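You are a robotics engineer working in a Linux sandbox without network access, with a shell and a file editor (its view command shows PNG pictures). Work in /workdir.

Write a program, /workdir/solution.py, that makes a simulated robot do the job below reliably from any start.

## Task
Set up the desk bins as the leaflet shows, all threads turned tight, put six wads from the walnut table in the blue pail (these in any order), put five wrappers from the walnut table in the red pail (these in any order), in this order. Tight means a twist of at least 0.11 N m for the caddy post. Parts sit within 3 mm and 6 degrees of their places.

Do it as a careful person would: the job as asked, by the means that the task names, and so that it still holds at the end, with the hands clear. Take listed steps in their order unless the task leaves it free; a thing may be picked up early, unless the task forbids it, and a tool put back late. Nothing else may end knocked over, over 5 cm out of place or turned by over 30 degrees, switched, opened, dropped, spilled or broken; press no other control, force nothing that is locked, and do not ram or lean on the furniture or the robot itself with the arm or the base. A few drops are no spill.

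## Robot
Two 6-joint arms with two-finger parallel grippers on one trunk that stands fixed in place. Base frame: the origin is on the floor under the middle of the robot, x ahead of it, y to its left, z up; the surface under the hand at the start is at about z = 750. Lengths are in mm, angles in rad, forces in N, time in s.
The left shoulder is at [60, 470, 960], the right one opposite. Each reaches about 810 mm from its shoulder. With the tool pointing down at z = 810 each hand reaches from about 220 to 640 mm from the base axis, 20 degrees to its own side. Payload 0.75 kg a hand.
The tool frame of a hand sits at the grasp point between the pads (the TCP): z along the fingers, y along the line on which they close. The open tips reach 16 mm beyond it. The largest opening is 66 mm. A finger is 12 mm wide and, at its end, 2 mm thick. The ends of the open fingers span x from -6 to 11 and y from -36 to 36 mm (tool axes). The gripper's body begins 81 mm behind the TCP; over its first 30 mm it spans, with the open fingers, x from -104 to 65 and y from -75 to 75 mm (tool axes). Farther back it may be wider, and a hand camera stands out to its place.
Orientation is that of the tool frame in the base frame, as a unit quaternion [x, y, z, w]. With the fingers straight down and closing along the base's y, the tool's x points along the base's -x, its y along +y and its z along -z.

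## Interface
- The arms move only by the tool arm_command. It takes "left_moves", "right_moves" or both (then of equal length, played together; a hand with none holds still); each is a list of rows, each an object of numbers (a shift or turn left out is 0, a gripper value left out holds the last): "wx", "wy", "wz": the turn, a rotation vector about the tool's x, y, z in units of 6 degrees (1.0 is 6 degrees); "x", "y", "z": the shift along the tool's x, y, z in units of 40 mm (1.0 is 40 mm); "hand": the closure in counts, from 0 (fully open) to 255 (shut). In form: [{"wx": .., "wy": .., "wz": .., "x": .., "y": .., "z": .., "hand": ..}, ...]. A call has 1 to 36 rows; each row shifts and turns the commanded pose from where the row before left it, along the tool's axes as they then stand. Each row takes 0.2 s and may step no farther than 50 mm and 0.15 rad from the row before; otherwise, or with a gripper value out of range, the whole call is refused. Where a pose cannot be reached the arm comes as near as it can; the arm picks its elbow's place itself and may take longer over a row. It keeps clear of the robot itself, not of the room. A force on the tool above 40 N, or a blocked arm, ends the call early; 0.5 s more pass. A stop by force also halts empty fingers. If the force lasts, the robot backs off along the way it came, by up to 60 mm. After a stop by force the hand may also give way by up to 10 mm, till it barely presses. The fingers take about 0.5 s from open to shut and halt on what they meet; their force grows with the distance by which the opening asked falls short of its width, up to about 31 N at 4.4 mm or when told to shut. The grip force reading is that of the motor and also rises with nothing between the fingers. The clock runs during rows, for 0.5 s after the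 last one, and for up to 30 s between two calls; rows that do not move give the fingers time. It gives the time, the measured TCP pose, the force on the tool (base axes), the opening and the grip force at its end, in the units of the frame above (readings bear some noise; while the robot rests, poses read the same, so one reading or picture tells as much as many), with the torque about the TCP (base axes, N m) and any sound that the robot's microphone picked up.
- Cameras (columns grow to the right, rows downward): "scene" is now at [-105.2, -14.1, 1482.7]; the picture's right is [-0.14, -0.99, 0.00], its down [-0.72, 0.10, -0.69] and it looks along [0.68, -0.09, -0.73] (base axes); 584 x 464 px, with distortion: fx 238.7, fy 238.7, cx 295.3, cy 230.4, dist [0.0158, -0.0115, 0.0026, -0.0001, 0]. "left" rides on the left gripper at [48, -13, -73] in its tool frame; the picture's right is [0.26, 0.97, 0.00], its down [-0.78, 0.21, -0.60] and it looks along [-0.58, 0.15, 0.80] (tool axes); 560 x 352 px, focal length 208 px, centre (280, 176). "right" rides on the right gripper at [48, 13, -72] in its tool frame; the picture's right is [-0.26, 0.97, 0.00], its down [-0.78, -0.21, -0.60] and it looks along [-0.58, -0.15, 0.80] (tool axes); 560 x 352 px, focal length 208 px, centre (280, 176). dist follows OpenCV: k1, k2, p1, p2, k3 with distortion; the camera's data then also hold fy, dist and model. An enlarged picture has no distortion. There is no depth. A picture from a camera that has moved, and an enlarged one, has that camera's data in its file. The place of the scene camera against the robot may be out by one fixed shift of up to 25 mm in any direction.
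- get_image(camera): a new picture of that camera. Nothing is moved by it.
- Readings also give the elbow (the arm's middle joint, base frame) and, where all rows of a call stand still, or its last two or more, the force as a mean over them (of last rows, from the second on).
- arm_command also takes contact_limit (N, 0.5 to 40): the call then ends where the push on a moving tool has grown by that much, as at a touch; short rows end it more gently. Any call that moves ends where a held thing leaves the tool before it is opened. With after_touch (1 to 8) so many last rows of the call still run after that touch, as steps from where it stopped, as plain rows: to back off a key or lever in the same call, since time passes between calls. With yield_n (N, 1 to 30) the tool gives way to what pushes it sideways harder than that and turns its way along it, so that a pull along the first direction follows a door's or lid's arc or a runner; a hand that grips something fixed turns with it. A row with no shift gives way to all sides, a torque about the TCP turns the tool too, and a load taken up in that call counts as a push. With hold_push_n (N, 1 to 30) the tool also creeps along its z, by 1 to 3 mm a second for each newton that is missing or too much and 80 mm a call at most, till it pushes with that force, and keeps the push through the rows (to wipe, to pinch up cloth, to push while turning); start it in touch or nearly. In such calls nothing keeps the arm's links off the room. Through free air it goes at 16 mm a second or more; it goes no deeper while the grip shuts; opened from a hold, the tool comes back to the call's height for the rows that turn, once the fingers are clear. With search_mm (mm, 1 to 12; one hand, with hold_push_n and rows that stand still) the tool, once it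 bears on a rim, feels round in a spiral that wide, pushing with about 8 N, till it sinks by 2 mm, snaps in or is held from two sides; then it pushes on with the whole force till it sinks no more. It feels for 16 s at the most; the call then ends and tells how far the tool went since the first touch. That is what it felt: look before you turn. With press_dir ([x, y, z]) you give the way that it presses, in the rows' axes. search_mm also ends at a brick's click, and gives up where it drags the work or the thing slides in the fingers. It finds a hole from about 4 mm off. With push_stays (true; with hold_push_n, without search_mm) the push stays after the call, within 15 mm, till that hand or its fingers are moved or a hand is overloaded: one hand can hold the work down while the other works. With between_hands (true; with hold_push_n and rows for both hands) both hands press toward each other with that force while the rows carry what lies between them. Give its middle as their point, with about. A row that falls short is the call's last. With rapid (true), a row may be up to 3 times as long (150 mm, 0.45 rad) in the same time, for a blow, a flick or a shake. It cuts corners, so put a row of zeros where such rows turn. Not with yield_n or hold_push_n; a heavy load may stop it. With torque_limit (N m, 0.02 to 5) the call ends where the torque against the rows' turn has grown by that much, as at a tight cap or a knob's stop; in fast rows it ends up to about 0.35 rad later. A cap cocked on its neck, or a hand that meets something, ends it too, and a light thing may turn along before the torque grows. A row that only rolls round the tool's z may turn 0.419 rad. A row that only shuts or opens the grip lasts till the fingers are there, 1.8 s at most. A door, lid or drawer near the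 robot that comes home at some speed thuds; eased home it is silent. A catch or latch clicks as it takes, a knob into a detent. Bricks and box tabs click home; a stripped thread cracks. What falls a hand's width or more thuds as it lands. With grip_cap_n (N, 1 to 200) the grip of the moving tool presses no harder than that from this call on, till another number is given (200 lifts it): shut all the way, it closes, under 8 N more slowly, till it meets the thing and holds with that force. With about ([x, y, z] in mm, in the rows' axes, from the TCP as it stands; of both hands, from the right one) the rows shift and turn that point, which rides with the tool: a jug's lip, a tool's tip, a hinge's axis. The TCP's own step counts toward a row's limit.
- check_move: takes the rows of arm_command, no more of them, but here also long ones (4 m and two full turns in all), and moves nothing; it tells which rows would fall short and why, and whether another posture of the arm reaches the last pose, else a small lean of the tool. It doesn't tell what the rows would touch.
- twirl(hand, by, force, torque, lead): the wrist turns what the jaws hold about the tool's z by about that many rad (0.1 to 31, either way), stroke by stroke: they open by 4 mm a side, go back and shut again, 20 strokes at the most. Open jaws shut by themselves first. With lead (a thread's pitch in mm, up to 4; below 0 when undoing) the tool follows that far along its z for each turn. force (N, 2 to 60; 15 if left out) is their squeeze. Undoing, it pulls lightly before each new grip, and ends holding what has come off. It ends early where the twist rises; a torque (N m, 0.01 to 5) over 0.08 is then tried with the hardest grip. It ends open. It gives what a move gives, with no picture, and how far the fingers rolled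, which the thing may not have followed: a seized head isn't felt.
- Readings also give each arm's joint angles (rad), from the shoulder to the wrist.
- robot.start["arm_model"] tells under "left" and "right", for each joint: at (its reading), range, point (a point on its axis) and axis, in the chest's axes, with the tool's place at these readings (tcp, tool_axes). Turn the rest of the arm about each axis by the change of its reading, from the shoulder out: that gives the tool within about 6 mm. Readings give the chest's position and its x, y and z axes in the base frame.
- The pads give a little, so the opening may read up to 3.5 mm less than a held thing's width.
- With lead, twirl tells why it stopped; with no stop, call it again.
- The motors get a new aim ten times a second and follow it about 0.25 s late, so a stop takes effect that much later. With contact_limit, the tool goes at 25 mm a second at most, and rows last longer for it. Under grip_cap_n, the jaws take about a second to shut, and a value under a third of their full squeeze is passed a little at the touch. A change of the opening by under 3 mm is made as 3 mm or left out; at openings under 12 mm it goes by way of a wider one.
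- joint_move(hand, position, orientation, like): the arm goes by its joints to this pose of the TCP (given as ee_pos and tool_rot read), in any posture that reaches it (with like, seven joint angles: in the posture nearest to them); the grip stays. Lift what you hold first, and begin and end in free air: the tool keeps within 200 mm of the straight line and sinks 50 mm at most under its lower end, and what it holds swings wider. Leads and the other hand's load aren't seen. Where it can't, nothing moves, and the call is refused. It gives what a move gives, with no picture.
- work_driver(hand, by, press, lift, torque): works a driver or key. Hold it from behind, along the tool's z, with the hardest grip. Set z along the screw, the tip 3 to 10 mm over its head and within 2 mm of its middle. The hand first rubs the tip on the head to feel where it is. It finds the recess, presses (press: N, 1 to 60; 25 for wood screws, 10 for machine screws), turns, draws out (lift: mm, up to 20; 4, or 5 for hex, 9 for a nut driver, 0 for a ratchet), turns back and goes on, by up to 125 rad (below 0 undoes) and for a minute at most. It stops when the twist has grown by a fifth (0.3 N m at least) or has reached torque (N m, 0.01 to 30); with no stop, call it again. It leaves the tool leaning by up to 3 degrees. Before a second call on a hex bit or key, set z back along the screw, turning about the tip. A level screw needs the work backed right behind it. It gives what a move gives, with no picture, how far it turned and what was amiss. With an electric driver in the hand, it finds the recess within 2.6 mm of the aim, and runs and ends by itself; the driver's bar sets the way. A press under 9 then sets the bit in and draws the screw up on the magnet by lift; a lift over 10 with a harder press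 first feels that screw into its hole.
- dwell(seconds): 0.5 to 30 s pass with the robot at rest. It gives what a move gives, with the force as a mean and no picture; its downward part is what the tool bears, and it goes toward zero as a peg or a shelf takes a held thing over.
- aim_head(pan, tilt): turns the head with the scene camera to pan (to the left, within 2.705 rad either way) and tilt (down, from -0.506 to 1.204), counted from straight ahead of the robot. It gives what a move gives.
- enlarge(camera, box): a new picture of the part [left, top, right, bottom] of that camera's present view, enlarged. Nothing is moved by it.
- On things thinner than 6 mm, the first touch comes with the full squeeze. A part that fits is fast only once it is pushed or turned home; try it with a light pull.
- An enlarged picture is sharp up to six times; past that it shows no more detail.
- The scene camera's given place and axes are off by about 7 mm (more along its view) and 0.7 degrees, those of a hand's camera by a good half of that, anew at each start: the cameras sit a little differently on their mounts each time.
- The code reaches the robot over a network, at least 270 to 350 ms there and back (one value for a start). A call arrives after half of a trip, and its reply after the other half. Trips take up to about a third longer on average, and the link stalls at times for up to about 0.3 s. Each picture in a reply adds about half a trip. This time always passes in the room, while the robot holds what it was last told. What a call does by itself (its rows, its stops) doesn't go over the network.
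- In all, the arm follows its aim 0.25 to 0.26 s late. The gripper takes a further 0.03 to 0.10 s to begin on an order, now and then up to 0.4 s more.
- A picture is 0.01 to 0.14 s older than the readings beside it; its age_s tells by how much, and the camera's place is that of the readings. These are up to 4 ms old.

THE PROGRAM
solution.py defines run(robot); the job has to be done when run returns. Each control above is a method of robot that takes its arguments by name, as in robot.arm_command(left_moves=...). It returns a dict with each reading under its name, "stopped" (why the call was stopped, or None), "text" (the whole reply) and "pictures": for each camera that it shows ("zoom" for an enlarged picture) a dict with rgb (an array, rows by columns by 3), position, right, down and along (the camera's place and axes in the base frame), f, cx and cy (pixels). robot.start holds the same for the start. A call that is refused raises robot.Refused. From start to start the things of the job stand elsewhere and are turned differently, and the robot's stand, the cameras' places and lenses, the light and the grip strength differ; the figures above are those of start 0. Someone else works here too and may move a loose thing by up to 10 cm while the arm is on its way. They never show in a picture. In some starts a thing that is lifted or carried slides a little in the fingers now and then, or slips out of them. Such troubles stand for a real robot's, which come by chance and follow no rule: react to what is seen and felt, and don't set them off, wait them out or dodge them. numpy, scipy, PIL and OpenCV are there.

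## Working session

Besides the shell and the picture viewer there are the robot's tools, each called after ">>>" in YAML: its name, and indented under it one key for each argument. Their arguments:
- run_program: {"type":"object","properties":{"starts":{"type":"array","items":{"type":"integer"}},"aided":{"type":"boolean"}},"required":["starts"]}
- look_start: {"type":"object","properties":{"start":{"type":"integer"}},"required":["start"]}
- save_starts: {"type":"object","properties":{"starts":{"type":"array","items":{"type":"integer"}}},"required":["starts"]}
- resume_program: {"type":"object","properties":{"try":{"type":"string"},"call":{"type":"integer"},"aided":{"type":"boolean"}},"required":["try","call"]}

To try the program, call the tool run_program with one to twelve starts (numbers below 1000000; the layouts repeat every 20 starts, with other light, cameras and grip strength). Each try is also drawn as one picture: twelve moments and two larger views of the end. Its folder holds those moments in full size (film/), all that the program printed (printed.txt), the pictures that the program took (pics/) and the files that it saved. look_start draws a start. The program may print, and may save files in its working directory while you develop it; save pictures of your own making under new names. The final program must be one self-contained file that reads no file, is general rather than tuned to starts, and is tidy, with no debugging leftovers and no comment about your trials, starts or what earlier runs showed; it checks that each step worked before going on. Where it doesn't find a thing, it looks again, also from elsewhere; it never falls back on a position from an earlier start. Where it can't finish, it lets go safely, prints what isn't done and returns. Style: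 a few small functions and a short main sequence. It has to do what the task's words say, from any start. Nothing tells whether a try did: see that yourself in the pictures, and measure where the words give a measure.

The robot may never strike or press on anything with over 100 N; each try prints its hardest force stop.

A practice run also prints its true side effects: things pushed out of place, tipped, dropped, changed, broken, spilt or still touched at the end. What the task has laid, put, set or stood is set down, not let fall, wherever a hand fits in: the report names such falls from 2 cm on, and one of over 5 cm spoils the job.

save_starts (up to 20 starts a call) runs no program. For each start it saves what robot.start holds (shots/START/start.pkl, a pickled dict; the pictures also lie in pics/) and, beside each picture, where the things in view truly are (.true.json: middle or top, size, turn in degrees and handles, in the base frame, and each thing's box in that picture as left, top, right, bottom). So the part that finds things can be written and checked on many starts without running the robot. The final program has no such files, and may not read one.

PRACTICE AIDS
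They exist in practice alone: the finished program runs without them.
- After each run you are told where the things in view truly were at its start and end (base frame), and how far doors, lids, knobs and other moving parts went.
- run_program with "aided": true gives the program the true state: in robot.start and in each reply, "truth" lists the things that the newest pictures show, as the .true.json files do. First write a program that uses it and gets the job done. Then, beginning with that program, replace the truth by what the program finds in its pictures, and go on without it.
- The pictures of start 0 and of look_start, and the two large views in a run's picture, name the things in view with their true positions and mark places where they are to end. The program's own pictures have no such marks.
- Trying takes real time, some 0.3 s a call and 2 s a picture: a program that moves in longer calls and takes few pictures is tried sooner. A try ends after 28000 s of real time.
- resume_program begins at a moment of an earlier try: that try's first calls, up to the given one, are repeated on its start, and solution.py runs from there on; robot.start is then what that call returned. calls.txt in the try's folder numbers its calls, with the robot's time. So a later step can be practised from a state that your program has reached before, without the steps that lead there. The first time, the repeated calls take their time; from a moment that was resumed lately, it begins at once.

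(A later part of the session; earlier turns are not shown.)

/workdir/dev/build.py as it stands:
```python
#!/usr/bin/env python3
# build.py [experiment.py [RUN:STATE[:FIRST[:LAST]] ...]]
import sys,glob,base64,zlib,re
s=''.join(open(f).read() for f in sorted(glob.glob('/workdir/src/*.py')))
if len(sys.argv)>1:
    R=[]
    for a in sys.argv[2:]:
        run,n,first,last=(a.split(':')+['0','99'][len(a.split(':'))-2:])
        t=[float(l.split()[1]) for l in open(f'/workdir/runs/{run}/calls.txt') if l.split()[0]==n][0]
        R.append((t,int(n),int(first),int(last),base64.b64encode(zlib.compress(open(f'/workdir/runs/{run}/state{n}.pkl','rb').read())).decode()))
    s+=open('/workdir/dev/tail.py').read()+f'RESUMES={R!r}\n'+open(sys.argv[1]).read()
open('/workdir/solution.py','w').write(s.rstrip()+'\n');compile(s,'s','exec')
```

View /tmp/m.png

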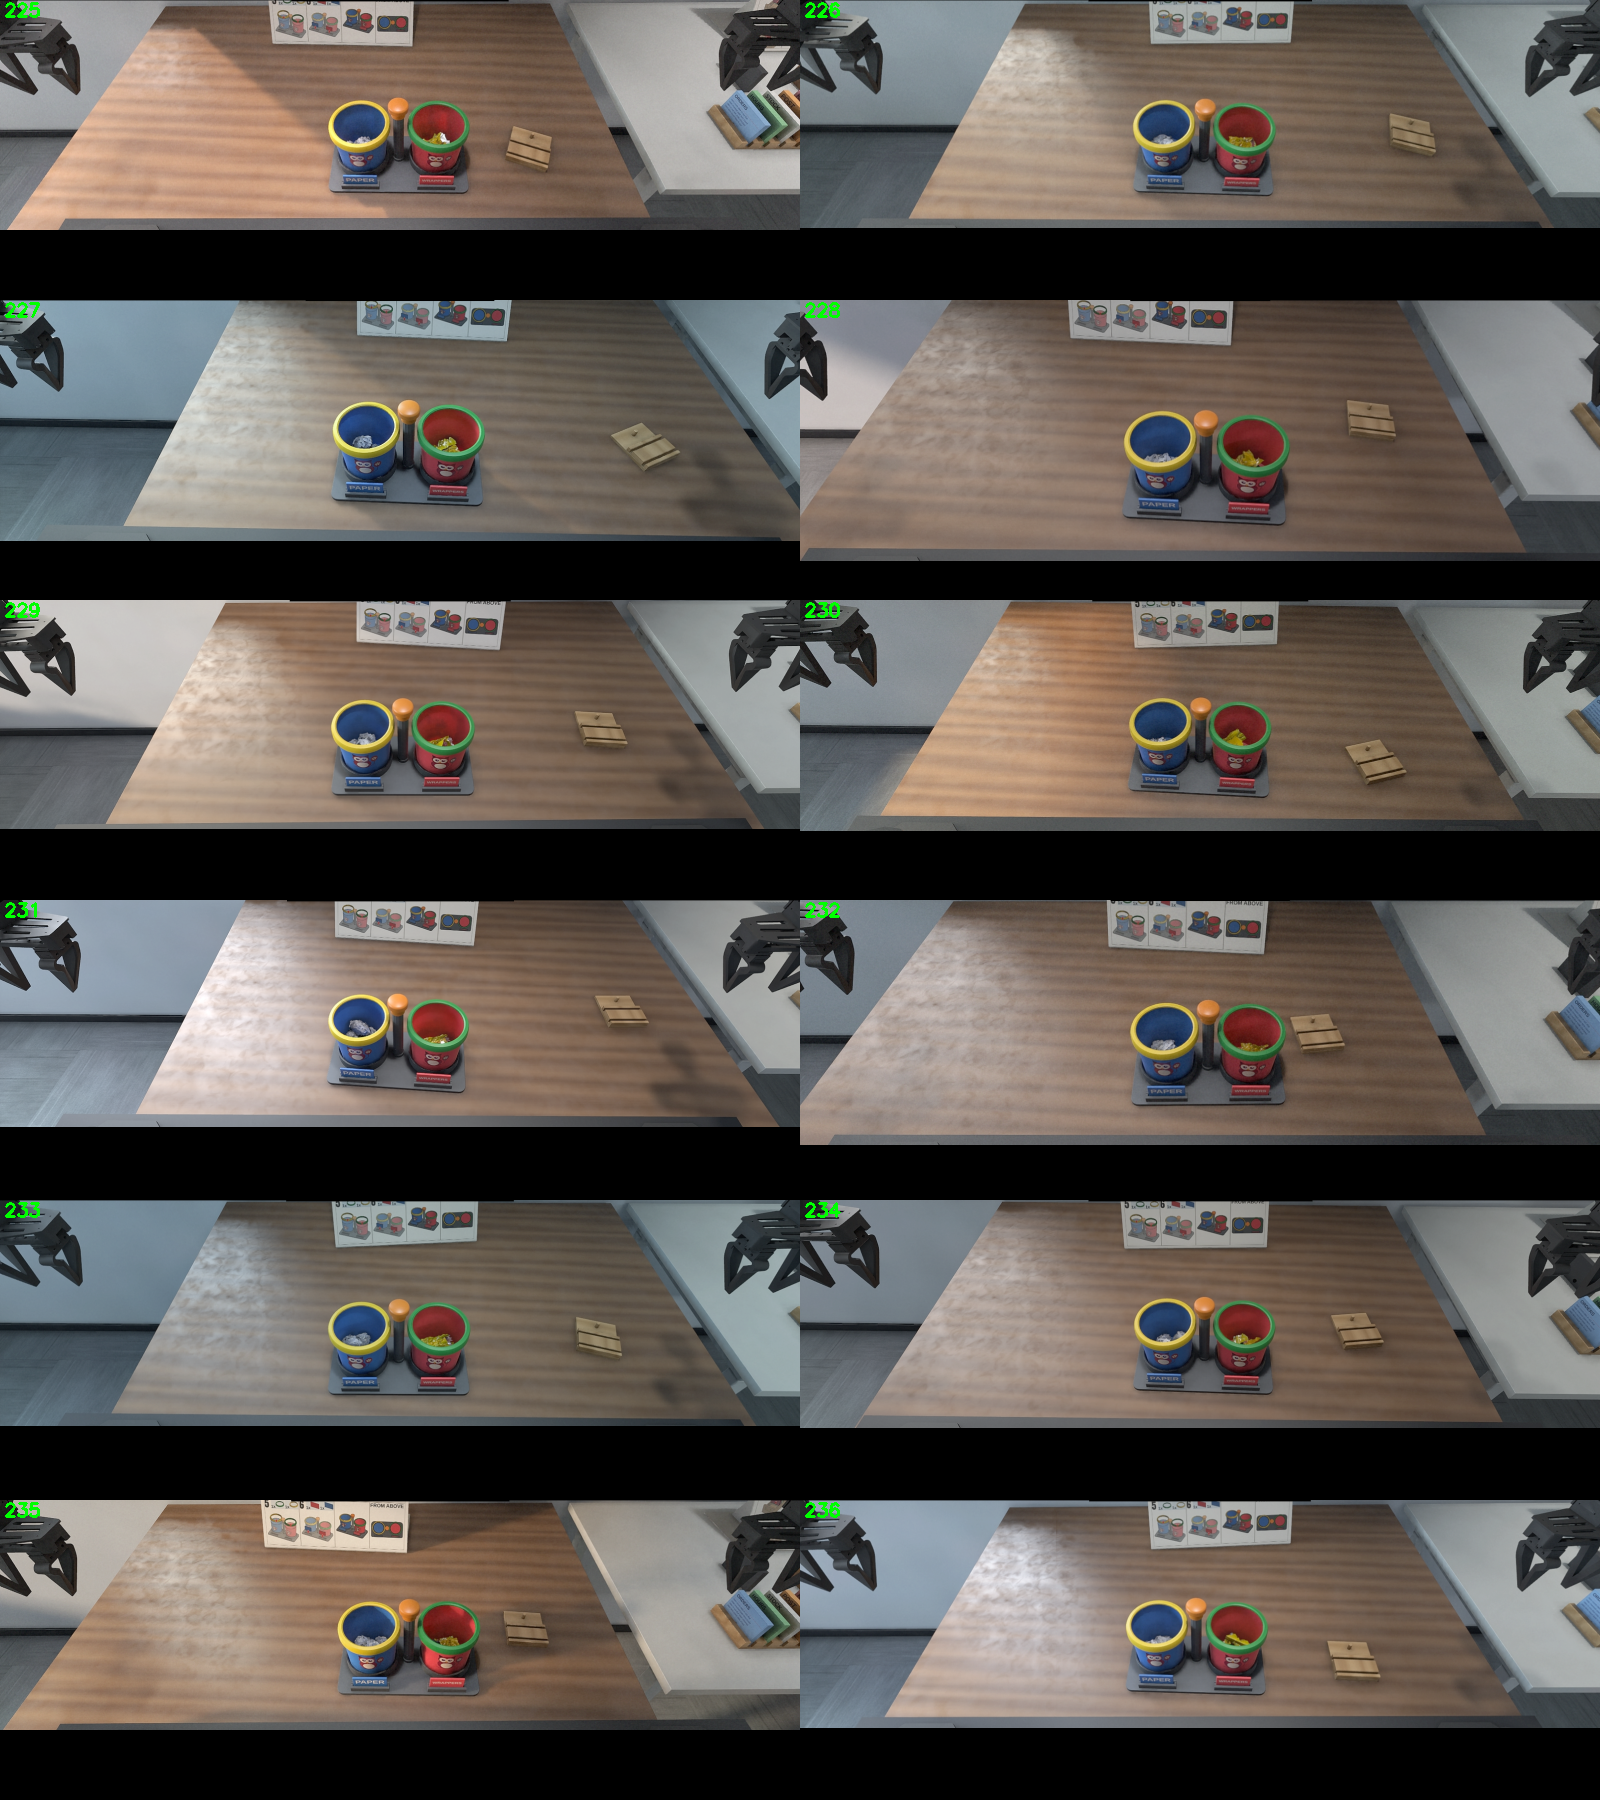

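```bash
cd /workdir && python3 dev/build.py && python3 -m py_compile solution.py && awk 'length>132' solution.py | wc -l && wc -l solution.py && sed -n 1,560p solution.py
```

```text
0
2244 solution.py
"""Assembles the desk bins after their leaflet, then sorts the litter into them.

Lengths are in mm and angles in rad. Poses are 4x4 matrices in the base frame, with the table at
z = TABLE. The scene camera and both arms are first calibrated on the caddy, whose shape is known.
"""
import contextlib
import itertools
from dataclasses import dataclass, replace

import cv2
import numpy as np
from scipy.optimize import least_squares
from scipy.spatial.transform import Rotation

TABLE, TABLE_X, TABLE_Y = 750.0, (205, 880), (-760, 760)
DEG = np.pi / 180
X, Y, Z = 0, 1, 2
inverse = np.linalg.inv


class Trouble(Exception):
    """A step has not worked."""


# ---------------------------------------------------------------- geometry

def unit(vectors):
    return vectors / (np.linalg.norm(vectors, axis=-1, keepdims=True) + 1e-12)


def wrap(angle):
    return (angle + np.pi) % (2 * np.pi) - np.pi


def slide(x=0.0, y=0.0, z=0.0):
    """A shift; arrays give a stack of poses."""
    shift = np.stack(np.broadcast_arrays(x, y, z), -1)
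    pose = np.tile(np.eye(4), shift.shape[:-1] + (1, 1))
    pose[..., :3, 3] = shift
    return pose


def spin(axis, angle):
    """A turn about X, Y or Z; an array gives a stack of poses."""
    i, j = (axis + 1) % 3, (axis + 2) % 3
    pose = np.tile(np.eye(4), np.shape(angle) + (1, 1))
    pose[..., i, i] = pose[..., j, j] = np.cos(angle)
    pose[..., j, i] = np.sin(angle)
    pose[..., i, j] = -np.sin(angle)
    return pose


def frame(origin, axes):
    pose = slide(*origin)
    pose[:3, :3] = Rotation.from_matrix(axes).as_matrix()
    return pose


def nudged(pose, change):
    """The pose shifted by change[:3] and turned about its origin by the rotation vector change[3:]."""
    return frame(pose[:3, 3] + change[:3], Rotation.from_rotvec(change[3:]).as_matrix() @ pose[:3, :3])


def change_between(start, end):
    turn = Rotation.from_matrix(end[..., :3, :3] @ np.swapaxes(start[..., :3, :3], -1, -2))
    return np.concatenate([end[..., :3, 3] - start[..., :3, 3], turn.as_rotvec()], -1)


def apply(pose, points):
    return np.asarray(points, float) @ np.swapaxes(pose[..., :3, :3], -1, -2) + (
        pose[:3, 3] if pose.ndim == 2 else pose[..., None, :3, 3])


def on_table(x, y, yaw=0.0, lift=0.0):
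    return slide(x, y, TABLE + lift) @ spin(Z, yaw)


def yaw_of(pose):
    return np.arctan2(pose[1, 0], pose[0, 0])


def distance(a, b):
    return np.linalg.norm(a[..., :2, 3] - b[..., :2, 3], axis=-1)


def circle(radius, z, x=0.0, y=0.0, count=72):
    angle = np.linspace(0, 2 * np.pi, count, endpoint=False)
    return np.stack([x + radius * np.cos(angle), y + radius * np.sin(angle), np.full(count, z)], 1)


def lathe(*profile, x=0.0, y=0.0):
    return np.vstack([circle(radius, z, x, y) for radius, z in profile])


def block(*axes):
    """All points that take one value from each axis."""
    return np.array(list(itertools.product(*axes)), float)


# ---------------------------------------------------------------- the parts of the kit

@dataclass(eq=False)
class Piece:
    """A convex piece of one colour, given by its corners.

    A flat piece with a window shows within that window, where no later piece hides it.
    The colour 'lit' stands for a grey top that is lighter than the wall below its edge;
    a 'cover' hides what is behind it, but its own outline is not relied on.
    """
    colour: str
    corners: np.ndarray
    window: np.ndarray = None
    hole: bool = False

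    def moved(self, pose):
        return replace(self, corners=apply(pose, self.corners), window=None if self.window is None else apply(pose, self.window))

    def above(self, level):
        return np.maximum(self.corners, [-np.inf, -np.inf, level])


@dataclass(eq=False)
class Part:
    """Its frame lies in the middle of its foot, with z up and -y to its front.

    Tubes (x, y, middle radius, half thickness, bottom, top) are the room that a hand has to leave it.
    The lowest mm of it, up to sunk, may be hidden by what it stands in.
    """
    name: str
    pieces: list
    tubes: list
    radius: float
    height: float
    sunk: float = 0.0
    yaws: tuple = (0.0,)

    @property
    def colour(self):
        return self.pieces[0].colour

    @property
    def corners(self):
        return np.vstack([piece.corners for piece in self.pieces])

    @property
    def round(self):
        return all(x == y == 0 for x, y, *_ in self.tubes)


WELL_X, WELL_Y, WELL_TOP, SLOT_Y, SLOT_TOP, PLATE = 80.0, 14.0, 30.0, -60.5, 21.7, 8.0


def in_any_colour(part):
    return replace(part, pieces=[replace(piece, colour='any') if piece.window is None else piece for piece in part.pieces])


def with_lit_top(corners):
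    return [Piece('grey', corners), Piece('lit', corners[corners[:, 2] == corners[:, 2].max()], window=corners)]


def caddy_pieces():
    pieces = with_lit_top(np.vstack([lathe((14.8, 0), (14.8, PLATE), x=x, y=y) for x in (-135, 135) for y in (-58.8, 58.8)]))
    for x in (-WELL_X, WELL_X):
        pieces += with_lit_top(block((x - 40, x + 40), (SLOT_Y - 7.5, SLOT_Y + 7.5), (PLATE, SLOT_TOP)))
    for colour, x in (('blue', -WELL_X), ('red', WELL_X)):
        pieces += with_lit_top(lathe((56.8, PLATE), (56.8, WELL_TOP), x=x, y=WELL_Y))
        pieces.append(Piece(colour, circle(30, PLATE + 0.4, x, WELL_Y), window=circle(51, WELL_TOP, x, WELL_Y)))
    return pieces


def caddy_tubes():
    tubes = [(x, y, 0, 42, 0, PLATE) for x in (-112, -56, 0, 56, 112) for y in (-36, 36)] + [(0, WELL_Y, 0, 5, 0, 30)]
    for x in (-WELL_X, WELL_X):
        tubes += [(x, WELL_Y, 54.5, 2.5, 0, 30)] + [(x + along, SLOT_Y, 0, 8, 0, 22) for along in (-33, -16, 0, 16, 33)]
    return tubes


def pail(colour):
    tubes = [(0, 0, 50.5, 2, 0, 45), (0, 0, 53.5, 2, 45, 85), (0, 0, 56.2, 1.8, 85, 120)]
    return Part(f'{colour} pail', [Piece(colour, lathe((46, 0), (49, 2.7), (58, 120)))], tubes, 58, 120)


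def ring(colour):
    pieces = [Piece(colour, lathe((62.8, 0), (62.8, 10.3), (61, 15.5))),
              Piece(colour, circle(52.4, 15), window=circle(58, 0), hole=True)]
    return Part(f'{colour} ring', pieces, [(0, 0, 57.7, 5.3, 0, 16)], 63, 16)


def sign(colour):
    return Part(f'{colour} sign', [Piece(colour, block((-34.8, 34.8), (-2, 2), (0, 41.8)))],
                [(x, 0, 0, 2, 0, 42) for x in np.linspace(-33, 33, 9)], 35, 42, 22, tuple(np.arange(-180, 0, 10) * DEG))


def scrap(name):
    """A piece of litter; its x is its long way."""
    length, width, height = (45, 36, 26) if name == 'wad' else (66, 40, 20)
    tubes = [(x * (length - width) / 2, 0, 0, width / 2, 0, height) for x in (-1, 1)]
    corners = block((-length / 2, length / 2), (-width / 2, width / 2), (0, height))
    return Part(name, [Piece('any', corners)], tubes, length / 2 + 3, height)


CADDY = Part('caddy', caddy_pieces(), caddy_tubes(), 165, 30, PLATE - 0.5)
POST = Part('post', [Piece('grey', lathe((10.9, 0), (10.9, 139))), Piece('grey', lathe((6, 139), (6, 151)))],
            [(0, 0, 0, 11.5, 0, 152)], 12, 152, 50)
KNOB = Part('knob', [Piece('orange', lathe((20, 18), (20, 27), (19, 29.3), (14, 32), (4, 34))),
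                     Piece('orange', lathe((14, 0), (14, 18)))], [(0, 0, 0, 14, 0, 18), (0, 0, 0, 20, 18, 34)], 20, 34)
BLUE_PAIL, RED_PAIL = PAILS = pail('blue'), pail('red')
YELLOW_RING, GREEN_RING = RINGS = ring('yellow'), ring('green')
RING_OF = dict(zip(PAILS, RINGS))
BLUE_SIGN, RED_SIGN = SIGNS = sign('blue'), sign('red')
RACK = Part('rack', [Piece('any', block((-52, 52), (-52, 58), (0, 29)))],
            [(x, y, 0, 30, 0, 29) for x in (-24, 24) for y in (-24, 28)], 75, 29)
RACK_FLOOR = 8.0
OWL = ((-5, 52, 13, 11, 1), (-13.3, 74.5, 9, 9.5, 1), (0.8, 74.5, 9, 9.5, 1),  # belly and eyes: degrees from the pail's front,
       (-13, 75, 4, 4.5, 0.4), (0.2, 75, 4, 4.5, 0.4))  # height, half width, half height, paleness
SEATS = {POST: slide(0, WELL_Y, 16), KNOB: slide(0, WELL_Y, 156),
         BLUE_PAIL: slide(-WELL_X, WELL_Y, PLATE), RED_PAIL: slide(WELL_X, WELL_Y, PLATE),
         YELLOW_RING: slide(-WELL_X, WELL_Y, 116), GREEN_RING: slide(WELL_X, WELL_Y, 116),
         BLUE_SIGN: slide(-WELL_X, SLOT_Y, PLATE), RED_SIGN: slide(WELL_X, SLOT_Y, PLATE)}


def hidden_foot(part):
    """How much of a part's foot may be hidden when it is in its seat."""
    return max(WELL_TOP - SEATS[part][2, 3], 0)


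def assembly(mounted):
    """The caddy and the parts on it as one shape; those that have play in their seats only cover it."""
    pieces = [Piece(piece.colour if part in (POST, KNOB) else 'cover', apply(SEATS[part], piece.corners))
              for part in SEATS if part in mounted for piece in part.pieces if not piece.hole]
    return replace(CADDY, pieces=CADDY.pieces + pieces)


# ---------------------------------------------------------------- seeing

HUES = {'red': [(-5, 14, 0.42)], 'orange': [(25, 11, 0.58)], 'yellow': [(54, 16, 0.35), (38, 6, 0.77)],
        'green': [(130, 35, 0.25)], 'blue': [(217, 18, 0.45)]}  # bands: hue, its spread, least saturation
ON_TABLE = np.array([30, 30, 0.01, 1e-5, 1e-5, 0.3])  # how far a pose may differ from its guess
STANDING = np.array([30, 30, 3, 1e-5, 1e-5, 0.3])
AHEAD = np.array([5, 0.01, 0.01, 1e-5, 1e-5, 1e-5])
FREE = np.array([30, 30, 30, 0.3, 0.3, 0.3])


class View:
    """A picture and the pose of its camera; hidden marks the pixels that show the robot's fingers."""

    def __init__(self, picture, pose):
        self.rgb = cv2.GaussianBlur(picture['rgb'].astype(np.float32), (0, 0), 0.9)
        self.hsv = cv2.cvtColor(self.rgb, cv2.COLOR_RGB2HSV)
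        self.f, self.centre, self.pose = picture['f'], np.array([picture['cx'], picture['cy']]) - 0.5, pose
        self.hidden = np.zeros(self.rgb.shape[:2], np.uint8)
        self.masks = {}

    def project(self, points):
        local = (points - self.pose[:3, 3]) @ self.pose[:3, :3]
        return self.centre + self.f * local[..., :2] / np.maximum(local[..., 2:], 5)

    def at_height(self, pixels, z):
        ray = np.insert((np.asarray(pixels) - self.centre) / self.f, 2, 1, axis=-1) @ self.pose[:3, :3].T
        return self.pose[:3, 3] + ray * (z - self.pose[2, 3]) / np.minimum(ray[..., 2:], -0.05)

    def scale(self, points):
        """Pixels to the mm."""
        return self.f / np.maximum((points - self.pose[:3, 3]) @ self.pose[:3, 2], 5)

    def mask(self, colour):
        if colour not in self.masks:
            hue, saturation, value = cv2.split(self.hsv)
            if colour == 'any':
                mask = value >= 0
            elif colour in ('grey', 'lit'):  # no warmer than the robot's own black
                warmth = (self.rgb[..., 0] - self.rgb[..., 2] - 1) / (value + 0.01)
                mask = (saturation < 0.42) & (warmth < np.clip(np.median(np.r_[warmth[self.hidden > 0], 0]), 0.08, 0.3))
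            else:
                mask = (value > 14) & np.any([(abs((hue - middle + 180) % 360 - 180) < spread) & (saturation > least)
                                              for middle, spread, least in HUES[colour]], 0)
            self.masks[colour] = (mask & (self.hidden == 0)).astype(np.uint8)
        return self.masks[colour]

    def cover(self, points, image=None, value=1):
        """Paints the convex hull of the points, as far as it lies before the camera."""
        image = np.zeros_like(self.hidden) if image is None else image
        depth = (points - self.pose[:3, 3]) @ self.pose[:3, 2:3] - 20
        ahead = depth[:, 0] > 0
        if not ahead.any():
            return image
        cuts = points[ahead] + (points[~ahead, None] - points[ahead]) * depth[ahead] / (depth[ahead] - depth[~ahead, None])
        pixels = self.project(np.vstack([points[ahead], *cuts]))
        return cv2.fillConvexPoly(image, cv2.convexHull((pixels * 16).round().astype(np.int32)), value, shift=4)

    def silhouette(self, part, pose, colour=None, above=0):
        image = np.zeros_like(self.hidden)
        for piece in (piece for piece in part.pieces if piece.colour != 'lit'):
            area = self.cover(apply(pose, piece.above(above)))
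            if piece.window is not None:
                area &= self.cover(apply(pose, piece.window))
            image[area > 0] = not piece.hole and colour in (None, piece.colour)
        return image


def sample(image, pixels, outside=0):
    pixels = pixels.astype(np.float32)
    return cv2.remap(image, pixels[..., 0], pixels[..., 1], cv2.INTER_LINEAR, borderValue=outside)


def depth_in(hull, pixels):
    """How far the pixels lie inside a convex polygon."""
    along = unit(np.roll(hull, -1, 0) - hull)
    inward = np.stack([-along[:, 1], along[:, 0]], 1)
    return (pixels @ inward.T - (hull * inward).sum(1)).min(1)


def hull_of(view, points):
    pixels = view.project(points)
    order = cv2.convexHull(pixels.astype(np.float32), returnPoints=False)[:, 0]
    return order, pixels[order]


def outline(view, part, pose):
    """For each piece: its colour, the points on its visible outline and their outward normals in the picture."""
    hulls = {piece: hull_of(view, apply(pose, piece.corners)) for piece in part.pieces}
    for index, (piece, (order, hull)) in enumerate(hulls.items()):
        steps = np.roll(hull, -1, 0) - hull
        ends = np.cumsum(np.linalg.norm(steps, axis=1))
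        places = np.interp(np.linspace(0, ends[-1], int(np.clip(ends[-1] / 5, 24, 160)), endpoint=False),
                           np.r_[0, ends], np.arange(len(ends) + 1))
        side = places.astype(int)
        corners = piece.corners[order]
        points = corners[side] + (np.roll(corners, -1, 0) - corners)[side] * (places - side)[:, None]
        normals = unit(np.stack([steps[side, 1], -steps[side, 0]], 1))
        pixels = view.project(apply(pose, points))
        seen = points[:, 2] >= part.sunk
        if piece.window is None:
            covers = [cover for other, (_, cover) in hulls.items() if other is not piece and other.window is None]
        else:
            seen &= depth_in(hull_of(view, apply(pose, piece.window))[1], pixels) > 2
            covers = [hull_of(view, apply(pose, other.above(points[0, 2])))[1] for other in part.pieces[index:]
                      if other.window is None and other.corners[:, 2].max() > points[0, 2] + 1]
        for cover in covers:
            seen &= depth_in(cover, pixels) < -1
        if seen.any() and piece.colour != 'cover':
            yield piece.colour, points[seen], normals[seen] * (-1 if piece.hole else 1)


def find_edges(view, colour, pixels, normals, reach):
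    """Seeks the edge of a colour along each normal; gives where it is, whether it was found, and whether it is in view."""
    offsets = np.arange(-reach - 3, reach + 3.1, 0.5)
    line = pixels[:, None] + normals[:, None] * offsets[:, None]
    across = 1.5 * np.stack([-normals[:, 1], normals[:, 0]], 1)[:, None]
    rgb = sum(sample(view.rgb, line + k * across) for k in (-1, 0, 1)) / 3
    steps, inside = rgb[:, 5:-7] - rgb[:, 7:-5], sample(view.mask(colour).astype(np.float32), line)
    slope = steps.mean(2) if colour == 'lit' else np.linalg.norm(steps, axis=2)
    apart = 1 if colour == 'lit' else 1 - 0.8 * inside[:, 12:]
    free = sample((view.hidden == 0).astype(np.float32), line) > 0.99
    free = free[:, :-12] & free[:, 12:] & free[:, 6:-6]
    offsets = offsets[6:-6]
    score = slope * inside[:, :-12] * apart * free * np.exp(-0.5 * (offsets / reach) ** 2)
    score = score[:, 1:-1] * (slope[:, 1:-1] >= np.maximum(slope[:, :-2], slope[:, 2:]))
    best, rows = score.argmax(1) + 1, np.arange(len(pixels))
    before, peak, after = (slope[rows, best + k] for k in (-1, 0, 1))
    offset = offsets[best] + 0.25 * (before - after) / np.minimum(before - 2 * peak + after, -1e-6)
    return pixels + normals * offset[:, None], score.max(1) > 0.5, free[:, len(offsets) // 2]


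def fit(sights, guess, spread, reaches=(7, 4, 2, 1.2), edges=outline):
    """Draws the outline of a shape onto the edges in the pictures; sights are pairs of a view and the shape.

    Gives the pose and the share of the visible outline that lies on an edge.
    """
    pose, share = guess, 0.0
    if getattr(sights[0][1], 'round', False):
        spread = np.r_[spread[:5], 1e-5]
    for reach in reaches:
        matches, in_view = [], 0
        for view, shape in sights:
            for colour, points, normals in edges(view, shape, pose):
                placed = apply(pose, points)
                span = float(np.clip(reach * np.median(view.scale(placed)), 2, 40))
                targets, found, free = find_edges(view, colour, view.project(placed), normals, span)
                matches.append((view, points[found], normals[found], targets[found], span))
                in_view += free.sum()
        for _ in range(4):
            normal, gradient, close = np.diag(spread ** -2.0), change_between(pose, guess) / spread ** 2, 0
            for view, points, normals, targets, span in matches:
                placed = apply(pose, points)
                pixels, scale = view.project(placed), view.scale(placed)
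                miss = ((targets - pixels) * normals).sum(1)
                outward = -((pixels - view.centre) * normals).sum(1) / view.f
                pull = np.column_stack([normals, outward]) @ view.pose[:3, :3].T * scale[:, None]
                rows = np.hstack([pull, np.cross(placed - pose[:3, 3], pull)])
                weight = 0.3 / (1 + (miss / max(0.7, span / 4)) ** 2)
                normal += rows.T @ (rows * weight[:, None])
                gradient += rows.T @ (weight * miss)
                close += (abs(miss) < np.maximum(1.2, 0.7 * scale)).sum()
            pose = nudged(pose, np.linalg.solve(normal, gradient))
            share = close / max(in_view, 30)
    return pose, share


def best_shift(view, part, pose, slack):
    """Slides the part's silhouette over the mask of its colour; gives the best score and the pose there."""
    middle = apply(pose, [0, 0, part.height / 2])
    margin = int(np.clip(5 * view.scale(middle), 2, 12))
    shape, whole = view.silhouette(part, pose, part.colour, part.sunk), view.silhouette(part, pose, part.colour)
    around = cv2.dilate(shape, np.ones((2 * margin + 1,) * 2, np.uint8))
    if shape.sum() < 20:
        return -1.0, pose
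    x, y, width, height = cv2.boundingRect(around)
    around &= 1 - whole
    template = (shape / shape.sum() - 0.7 * around / max(around.sum(), 1))[y:y + height, x:x + width]
    pad = int(slack * view.scale(middle)) + 1
    mask = np.pad(view.mask(part.colour), pad)[y:y + height + 2 * pad, x:x + width + 2 * pad]
    scores = cv2.matchTemplate(mask.astype(np.float32), template.astype(np.float32), cv2.TM_CCORR)
    _, score, _, peak = cv2.minMaxLoc(scores)
    moved = view.at_height(view.project(middle) + np.array(peak) - pad, middle[2])
    return score, slide(*(moved - middle)) @ pose


def blobs(view, mask, z, least_area):
    """The middles, at height z, of the mask's patches that are at least so large (mm^2)."""
    _, _, stats, middles = cv2.connectedComponentsWithStats(mask)
    points = view.at_height(middles[1:], z)
    return points[stats[1:, cv2.CC_STAT_AREA] > least_area * view.scale(points) ** 2]


def search(view, part, guesses, slack):
    """The best match of a part near any of the guessed poses, and its score."""
    score, pose = max((best_shift(view, part, guess, slack) for guess in guesses), key=lambda found: found[0], default=(-1, None))
    return (score, pose) if pose is None else best_shift(view, part, pose, 15)


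def match(view, part, guess):
    """The pose of a part that is at the guess or near it; else None."""
    pose, share = fit([(view, part)], guess, ON_TABLE)
    if share < 0.6:
        fits = [fit([(view, part)], start, STANDING) for start in (guess, search(view, part, [guess], 35)[1])]
        pose, share = max(fits, key=lambda found: found[1])
    return pose if share > 0.5 else None


def find_owl(view, pose):
    """The pose of a pail with the yaw that its owl shows; None where the owl does not face the camera."""
    facing = on_table(*pose[:2, 3], np.arctan2(*(view.pose - pose)[1::-1, 3]) + np.pi / 2, pose[2, 3] - TABLE)
    degrees, z = np.meshgrid(np.arange(-75, 75.1, 0.5), np.arange(31, 97.0))
    wall = (48.8 + 0.077 * z)[..., None] * np.stack([np.sin(degrees * DEG), -np.cos(degrees * DEG), 0 * z], -1)
    rgb = sample(view.rgb, view.project(apply(facing, wall + z[..., None] * [0, 0, 1])))
    pattern = np.zeros(z.shape, np.float32)
    for middle, height, half_width, half_height, pale in OWL:
        pattern[np.hypot((degrees - middle) / half_width, (z - height) / half_height) < 1] = pale
    pattern = cv2.GaussianBlur(pattern, (0, 0), 1.5)[5:-5, abs(degrees[0] + 5) < 18.1]
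    scores = cv2.matchTemplate(rgb[..., :2].min(2), pattern, cv2.TM_CCOEFF_NORMED).max(0)
    return facing @ spin(Z, (degrees[0, scores.argmax()] + 23) * DEG) if scores.max() > 0.6 else None


def stitch(tiles):
    """One picture from enlarged pictures that share a camera."""
    f = tiles[0]['f']
    corners = np.array([(np.array(corner) - [tile['cx'], tile['cy']]) * f / tile['f']
                        for tile in tiles for corner in ((0, 0), tile['rgb'].shape[1::-1])])
    cx, cy = -corners.min(0)
    rgb = np.zeros((*np.ptp(corners, axis=0).astype(int)[::-1], 3), np.uint8)
    for tile in tiles:
        k = f / tile['f']
        warp = np.array([[k, 0, cx - 0.5 - k * (tile['cx'] - 0.5)], [0, k, cy - 0.5 - k * (tile['cy'] - 0.5)]])
        cv2.warpAffine(tile['rgb'], warp, rgb.shape[1::-1], rgb, borderMode=cv2.BORDER_TRANSPARENT)
    return dict(tiles[0], rgb=rgb, cx=cx, cy=cy)


def disc(diameter):
    return cv2.getStructuringElement(cv2.MORPH_ELLIPSE, (int(diameter) | 1,) * 2)


class TableMap:
    """A view redrawn as from straight above, at the height of the litter, without the parts that are known."""

    def __init__(self, view, xs, ys, known, whole_table=False):
        self.eye, self.cell = view.pose[:3, 3], 1.5 if whole_table else 0.5
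        grid = np.meshgrid(np.arange(*xs, self.cell), np.arange(*ys, self.cell), [TABLE + 12], indexing='ij')
        self.points = np.stack(grid, -1)[:, :, 0]
        pixels = view.project(self.points)
        blur = 0.4 * self.cell * view.scale(self.points.mean((0, 1)))
        rgb = cv2.GaussianBlur(view.rgb, (0, 0), blur) if blur > 0.8 else view.rgb
        colour = np.log((8 if whole_table else 30) + sample(rgb, pixels))
        covered = view.hidden | (view.hsv[..., 2] < 0.5)
        for part, pose in known.items():
            covered |= view.silhouette(part, pose)
        self.open = 1 - cv2.dilate(sample(covered, pixels, 1), self.disc(13 if whole_table else 7))
        if whole_table:
            self.sides = self.find_sides(colour)
            self.open &= (self.points[..., 1] > self.sides[0]) & (self.points[..., 1] < self.sides[1])
        self.light = colour.mean(2)
        grain = abs(self.light - cv2.GaussianBlur(self.light, (0, 0), 2.5))
        self.rough = (cv2.GaussianBlur(grain, (0, 0), 2) > (0.04 if whole_table else 0.025)) & self.open
        self.yellow = sample(view.mask('yellow'), pixels)
        self.bare = self.open & (1 - cv2.morphologyEx(self.rough, cv2.MORPH_OPEN, self.disc(10)))

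    def disc(self, diameter):
        return disc(diameter / self.cell)

    def find_sides(self, colour):
        """The y of the table's right and left edge."""
        steps = np.linalg.norm(np.roll(colour, 4, 1) - np.roll(colour, -4, 1), axis=2)
        edges = self.points[0, np.ma.median(np.ma.array(steps, mask=self.open == 0), axis=0).filled(1) > 0.13, 1]
        return max(edges[edges < -430], default=TABLE_Y[0]), min(edges[edges > 430], default=TABLE_Y[1])

    def leaflet(self):
        """Points on the largest patterned thing at the back of the table, without what lies before its straight foot."""
        behind = (self.points[..., 0] > 640) & (abs(self.points[..., 1]) < 470)
        _, labels, stats, _ = cv2.connectedComponentsWithStats(self.rough & behind)
        cells = labels == 1 + np.argmax(np.r_[stats[1:, cv2.CC_STAT_AREA], 0])
        if cells.sum() < 2500:
            return np.empty((0, 2))
        points, foot = self.points[cells][:, :2], self.points[cells & (cells.cumsum(0) == 1)][:, :2]
        normals = spin(Z, np.arange(-30, 30, 0.5) * DEG)[:, :2, X]
        levels = normals @ foot.T
        support = (abs(levels[:, :, None] - levels[:, None]) < 2).sum(2)
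        best = np.unravel_index(support.argmax(), support.shape)
        return points[points @ normals[best[0]] > levels[best] - 2]

    def litter(self, leaflet):
        """The kind and pose of each crumpled thing outside the leaflet's outline."""
        outside = depth_in(leaflet, self.points[..., :2].reshape(-1, 2)).reshape(self.open.shape) < -2
        solid = cv2.morphologyEx((self.rough | self.yellow & self.open) & outside, cv2.MORPH_CLOSE, self.disc(8))
        count, labels = cv2.connectedComponents(cv2.morphologyEx(solid, cv2.MORPH_OPEN, self.disc(19)))
        for label in range(1, count):
            patch = labels == label
            around = self.light[(cv2.dilate(patch.astype(np.uint8), self.disc(22)) > patch) & (self.open > 0)]
            for cells in (cells for region in self.by_colour(patch) for cells in self.split(np.argwhere(region))):
                points, yellow, light = (layer[tuple(cells.T)] for layer in (self.points, self.yellow, self.light))
                middle = points.mean(0)
                smear = 5 * (middle - self.eye)[:2] / (middle - self.eye)[2]
                sizes, axes = np.linalg.eigh(np.cov(points[:, :2].T) - np.outer(smear, smear))
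                pale = len(around) and np.percentile(light, 85) > np.median(around) + 0.05
                if len(cells) * self.cell ** 2 > 600 and sizes[1] < 28 ** 2 and (pale or yellow.mean() > 0.22):
                    yield 'wrapper' if yellow.mean() > 0.22 else 'wad', on_table(*middle[:2], np.arctan2(axes[1, 1], axes[0, 1]))

    def by_colour(self, patch):
        """Parts wads from the wrappers that they touch; the silver end of a wrapper is much narrower than a wad."""
        yellow = cv2.morphologyEx(cv2.morphologyEx(self.yellow, cv2.MORPH_OPEN, self.disc(3)), cv2.MORPH_CLOSE, self.disc(10))
        white = cv2.morphologyEx(patch & (1 - yellow), cv2.MORPH_OPEN, self.disc(32))
        rest = cv2.morphologyEx(patch & (1 - white), cv2.MORPH_OPEN, self.disc(15))
        if not white.any() or (rest & yellow).sum() * self.cell ** 2 < 800:
            return [patch]
        return [labels == k for count, labels in map(cv2.connectedComponents, (white, rest)) for k in range(1, count)]

    def split(self, cells):
        """Parts a patch that is too large or too long for one thing; the yellow wrappers are the larger things."""
        cell = self.cell / (1.15 if self.yellow[tuple(cells.T)].mean() > 0.4 else 1)
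        width, length = np.sqrt(abs(np.linalg.eigvalsh(np.cov(cells.T)))) * cell
        count = max(int(len(cells) * cell ** 2 / 2400 + 0.4), 1 + (width > 8 and 24 < length < 40))
        if not 2 <= count <= 4:
            return [cells]
        labels = cv2.kmeans(cells.astype(np.float32), count, None, (cv2.TERM_CRITERIA_MAX_ITER, 20, 0), 3, cv2.KMEANS_PP_CENTERS)[1]
        return [cells[labels[:, 0] == k] for k in range(count)]

    def bare_spots(self, radius):
        """Places with nothing but table for that far round."""
        room = cv2.distanceTransform(np.pad(self.bare.astype(np.uint8), 1), cv2.DIST_L2, 5)[1:-1, 1:-1] * self.cell
        return self.points[::14, ::14][room[::14, ::14] > radius][:, :2]
```

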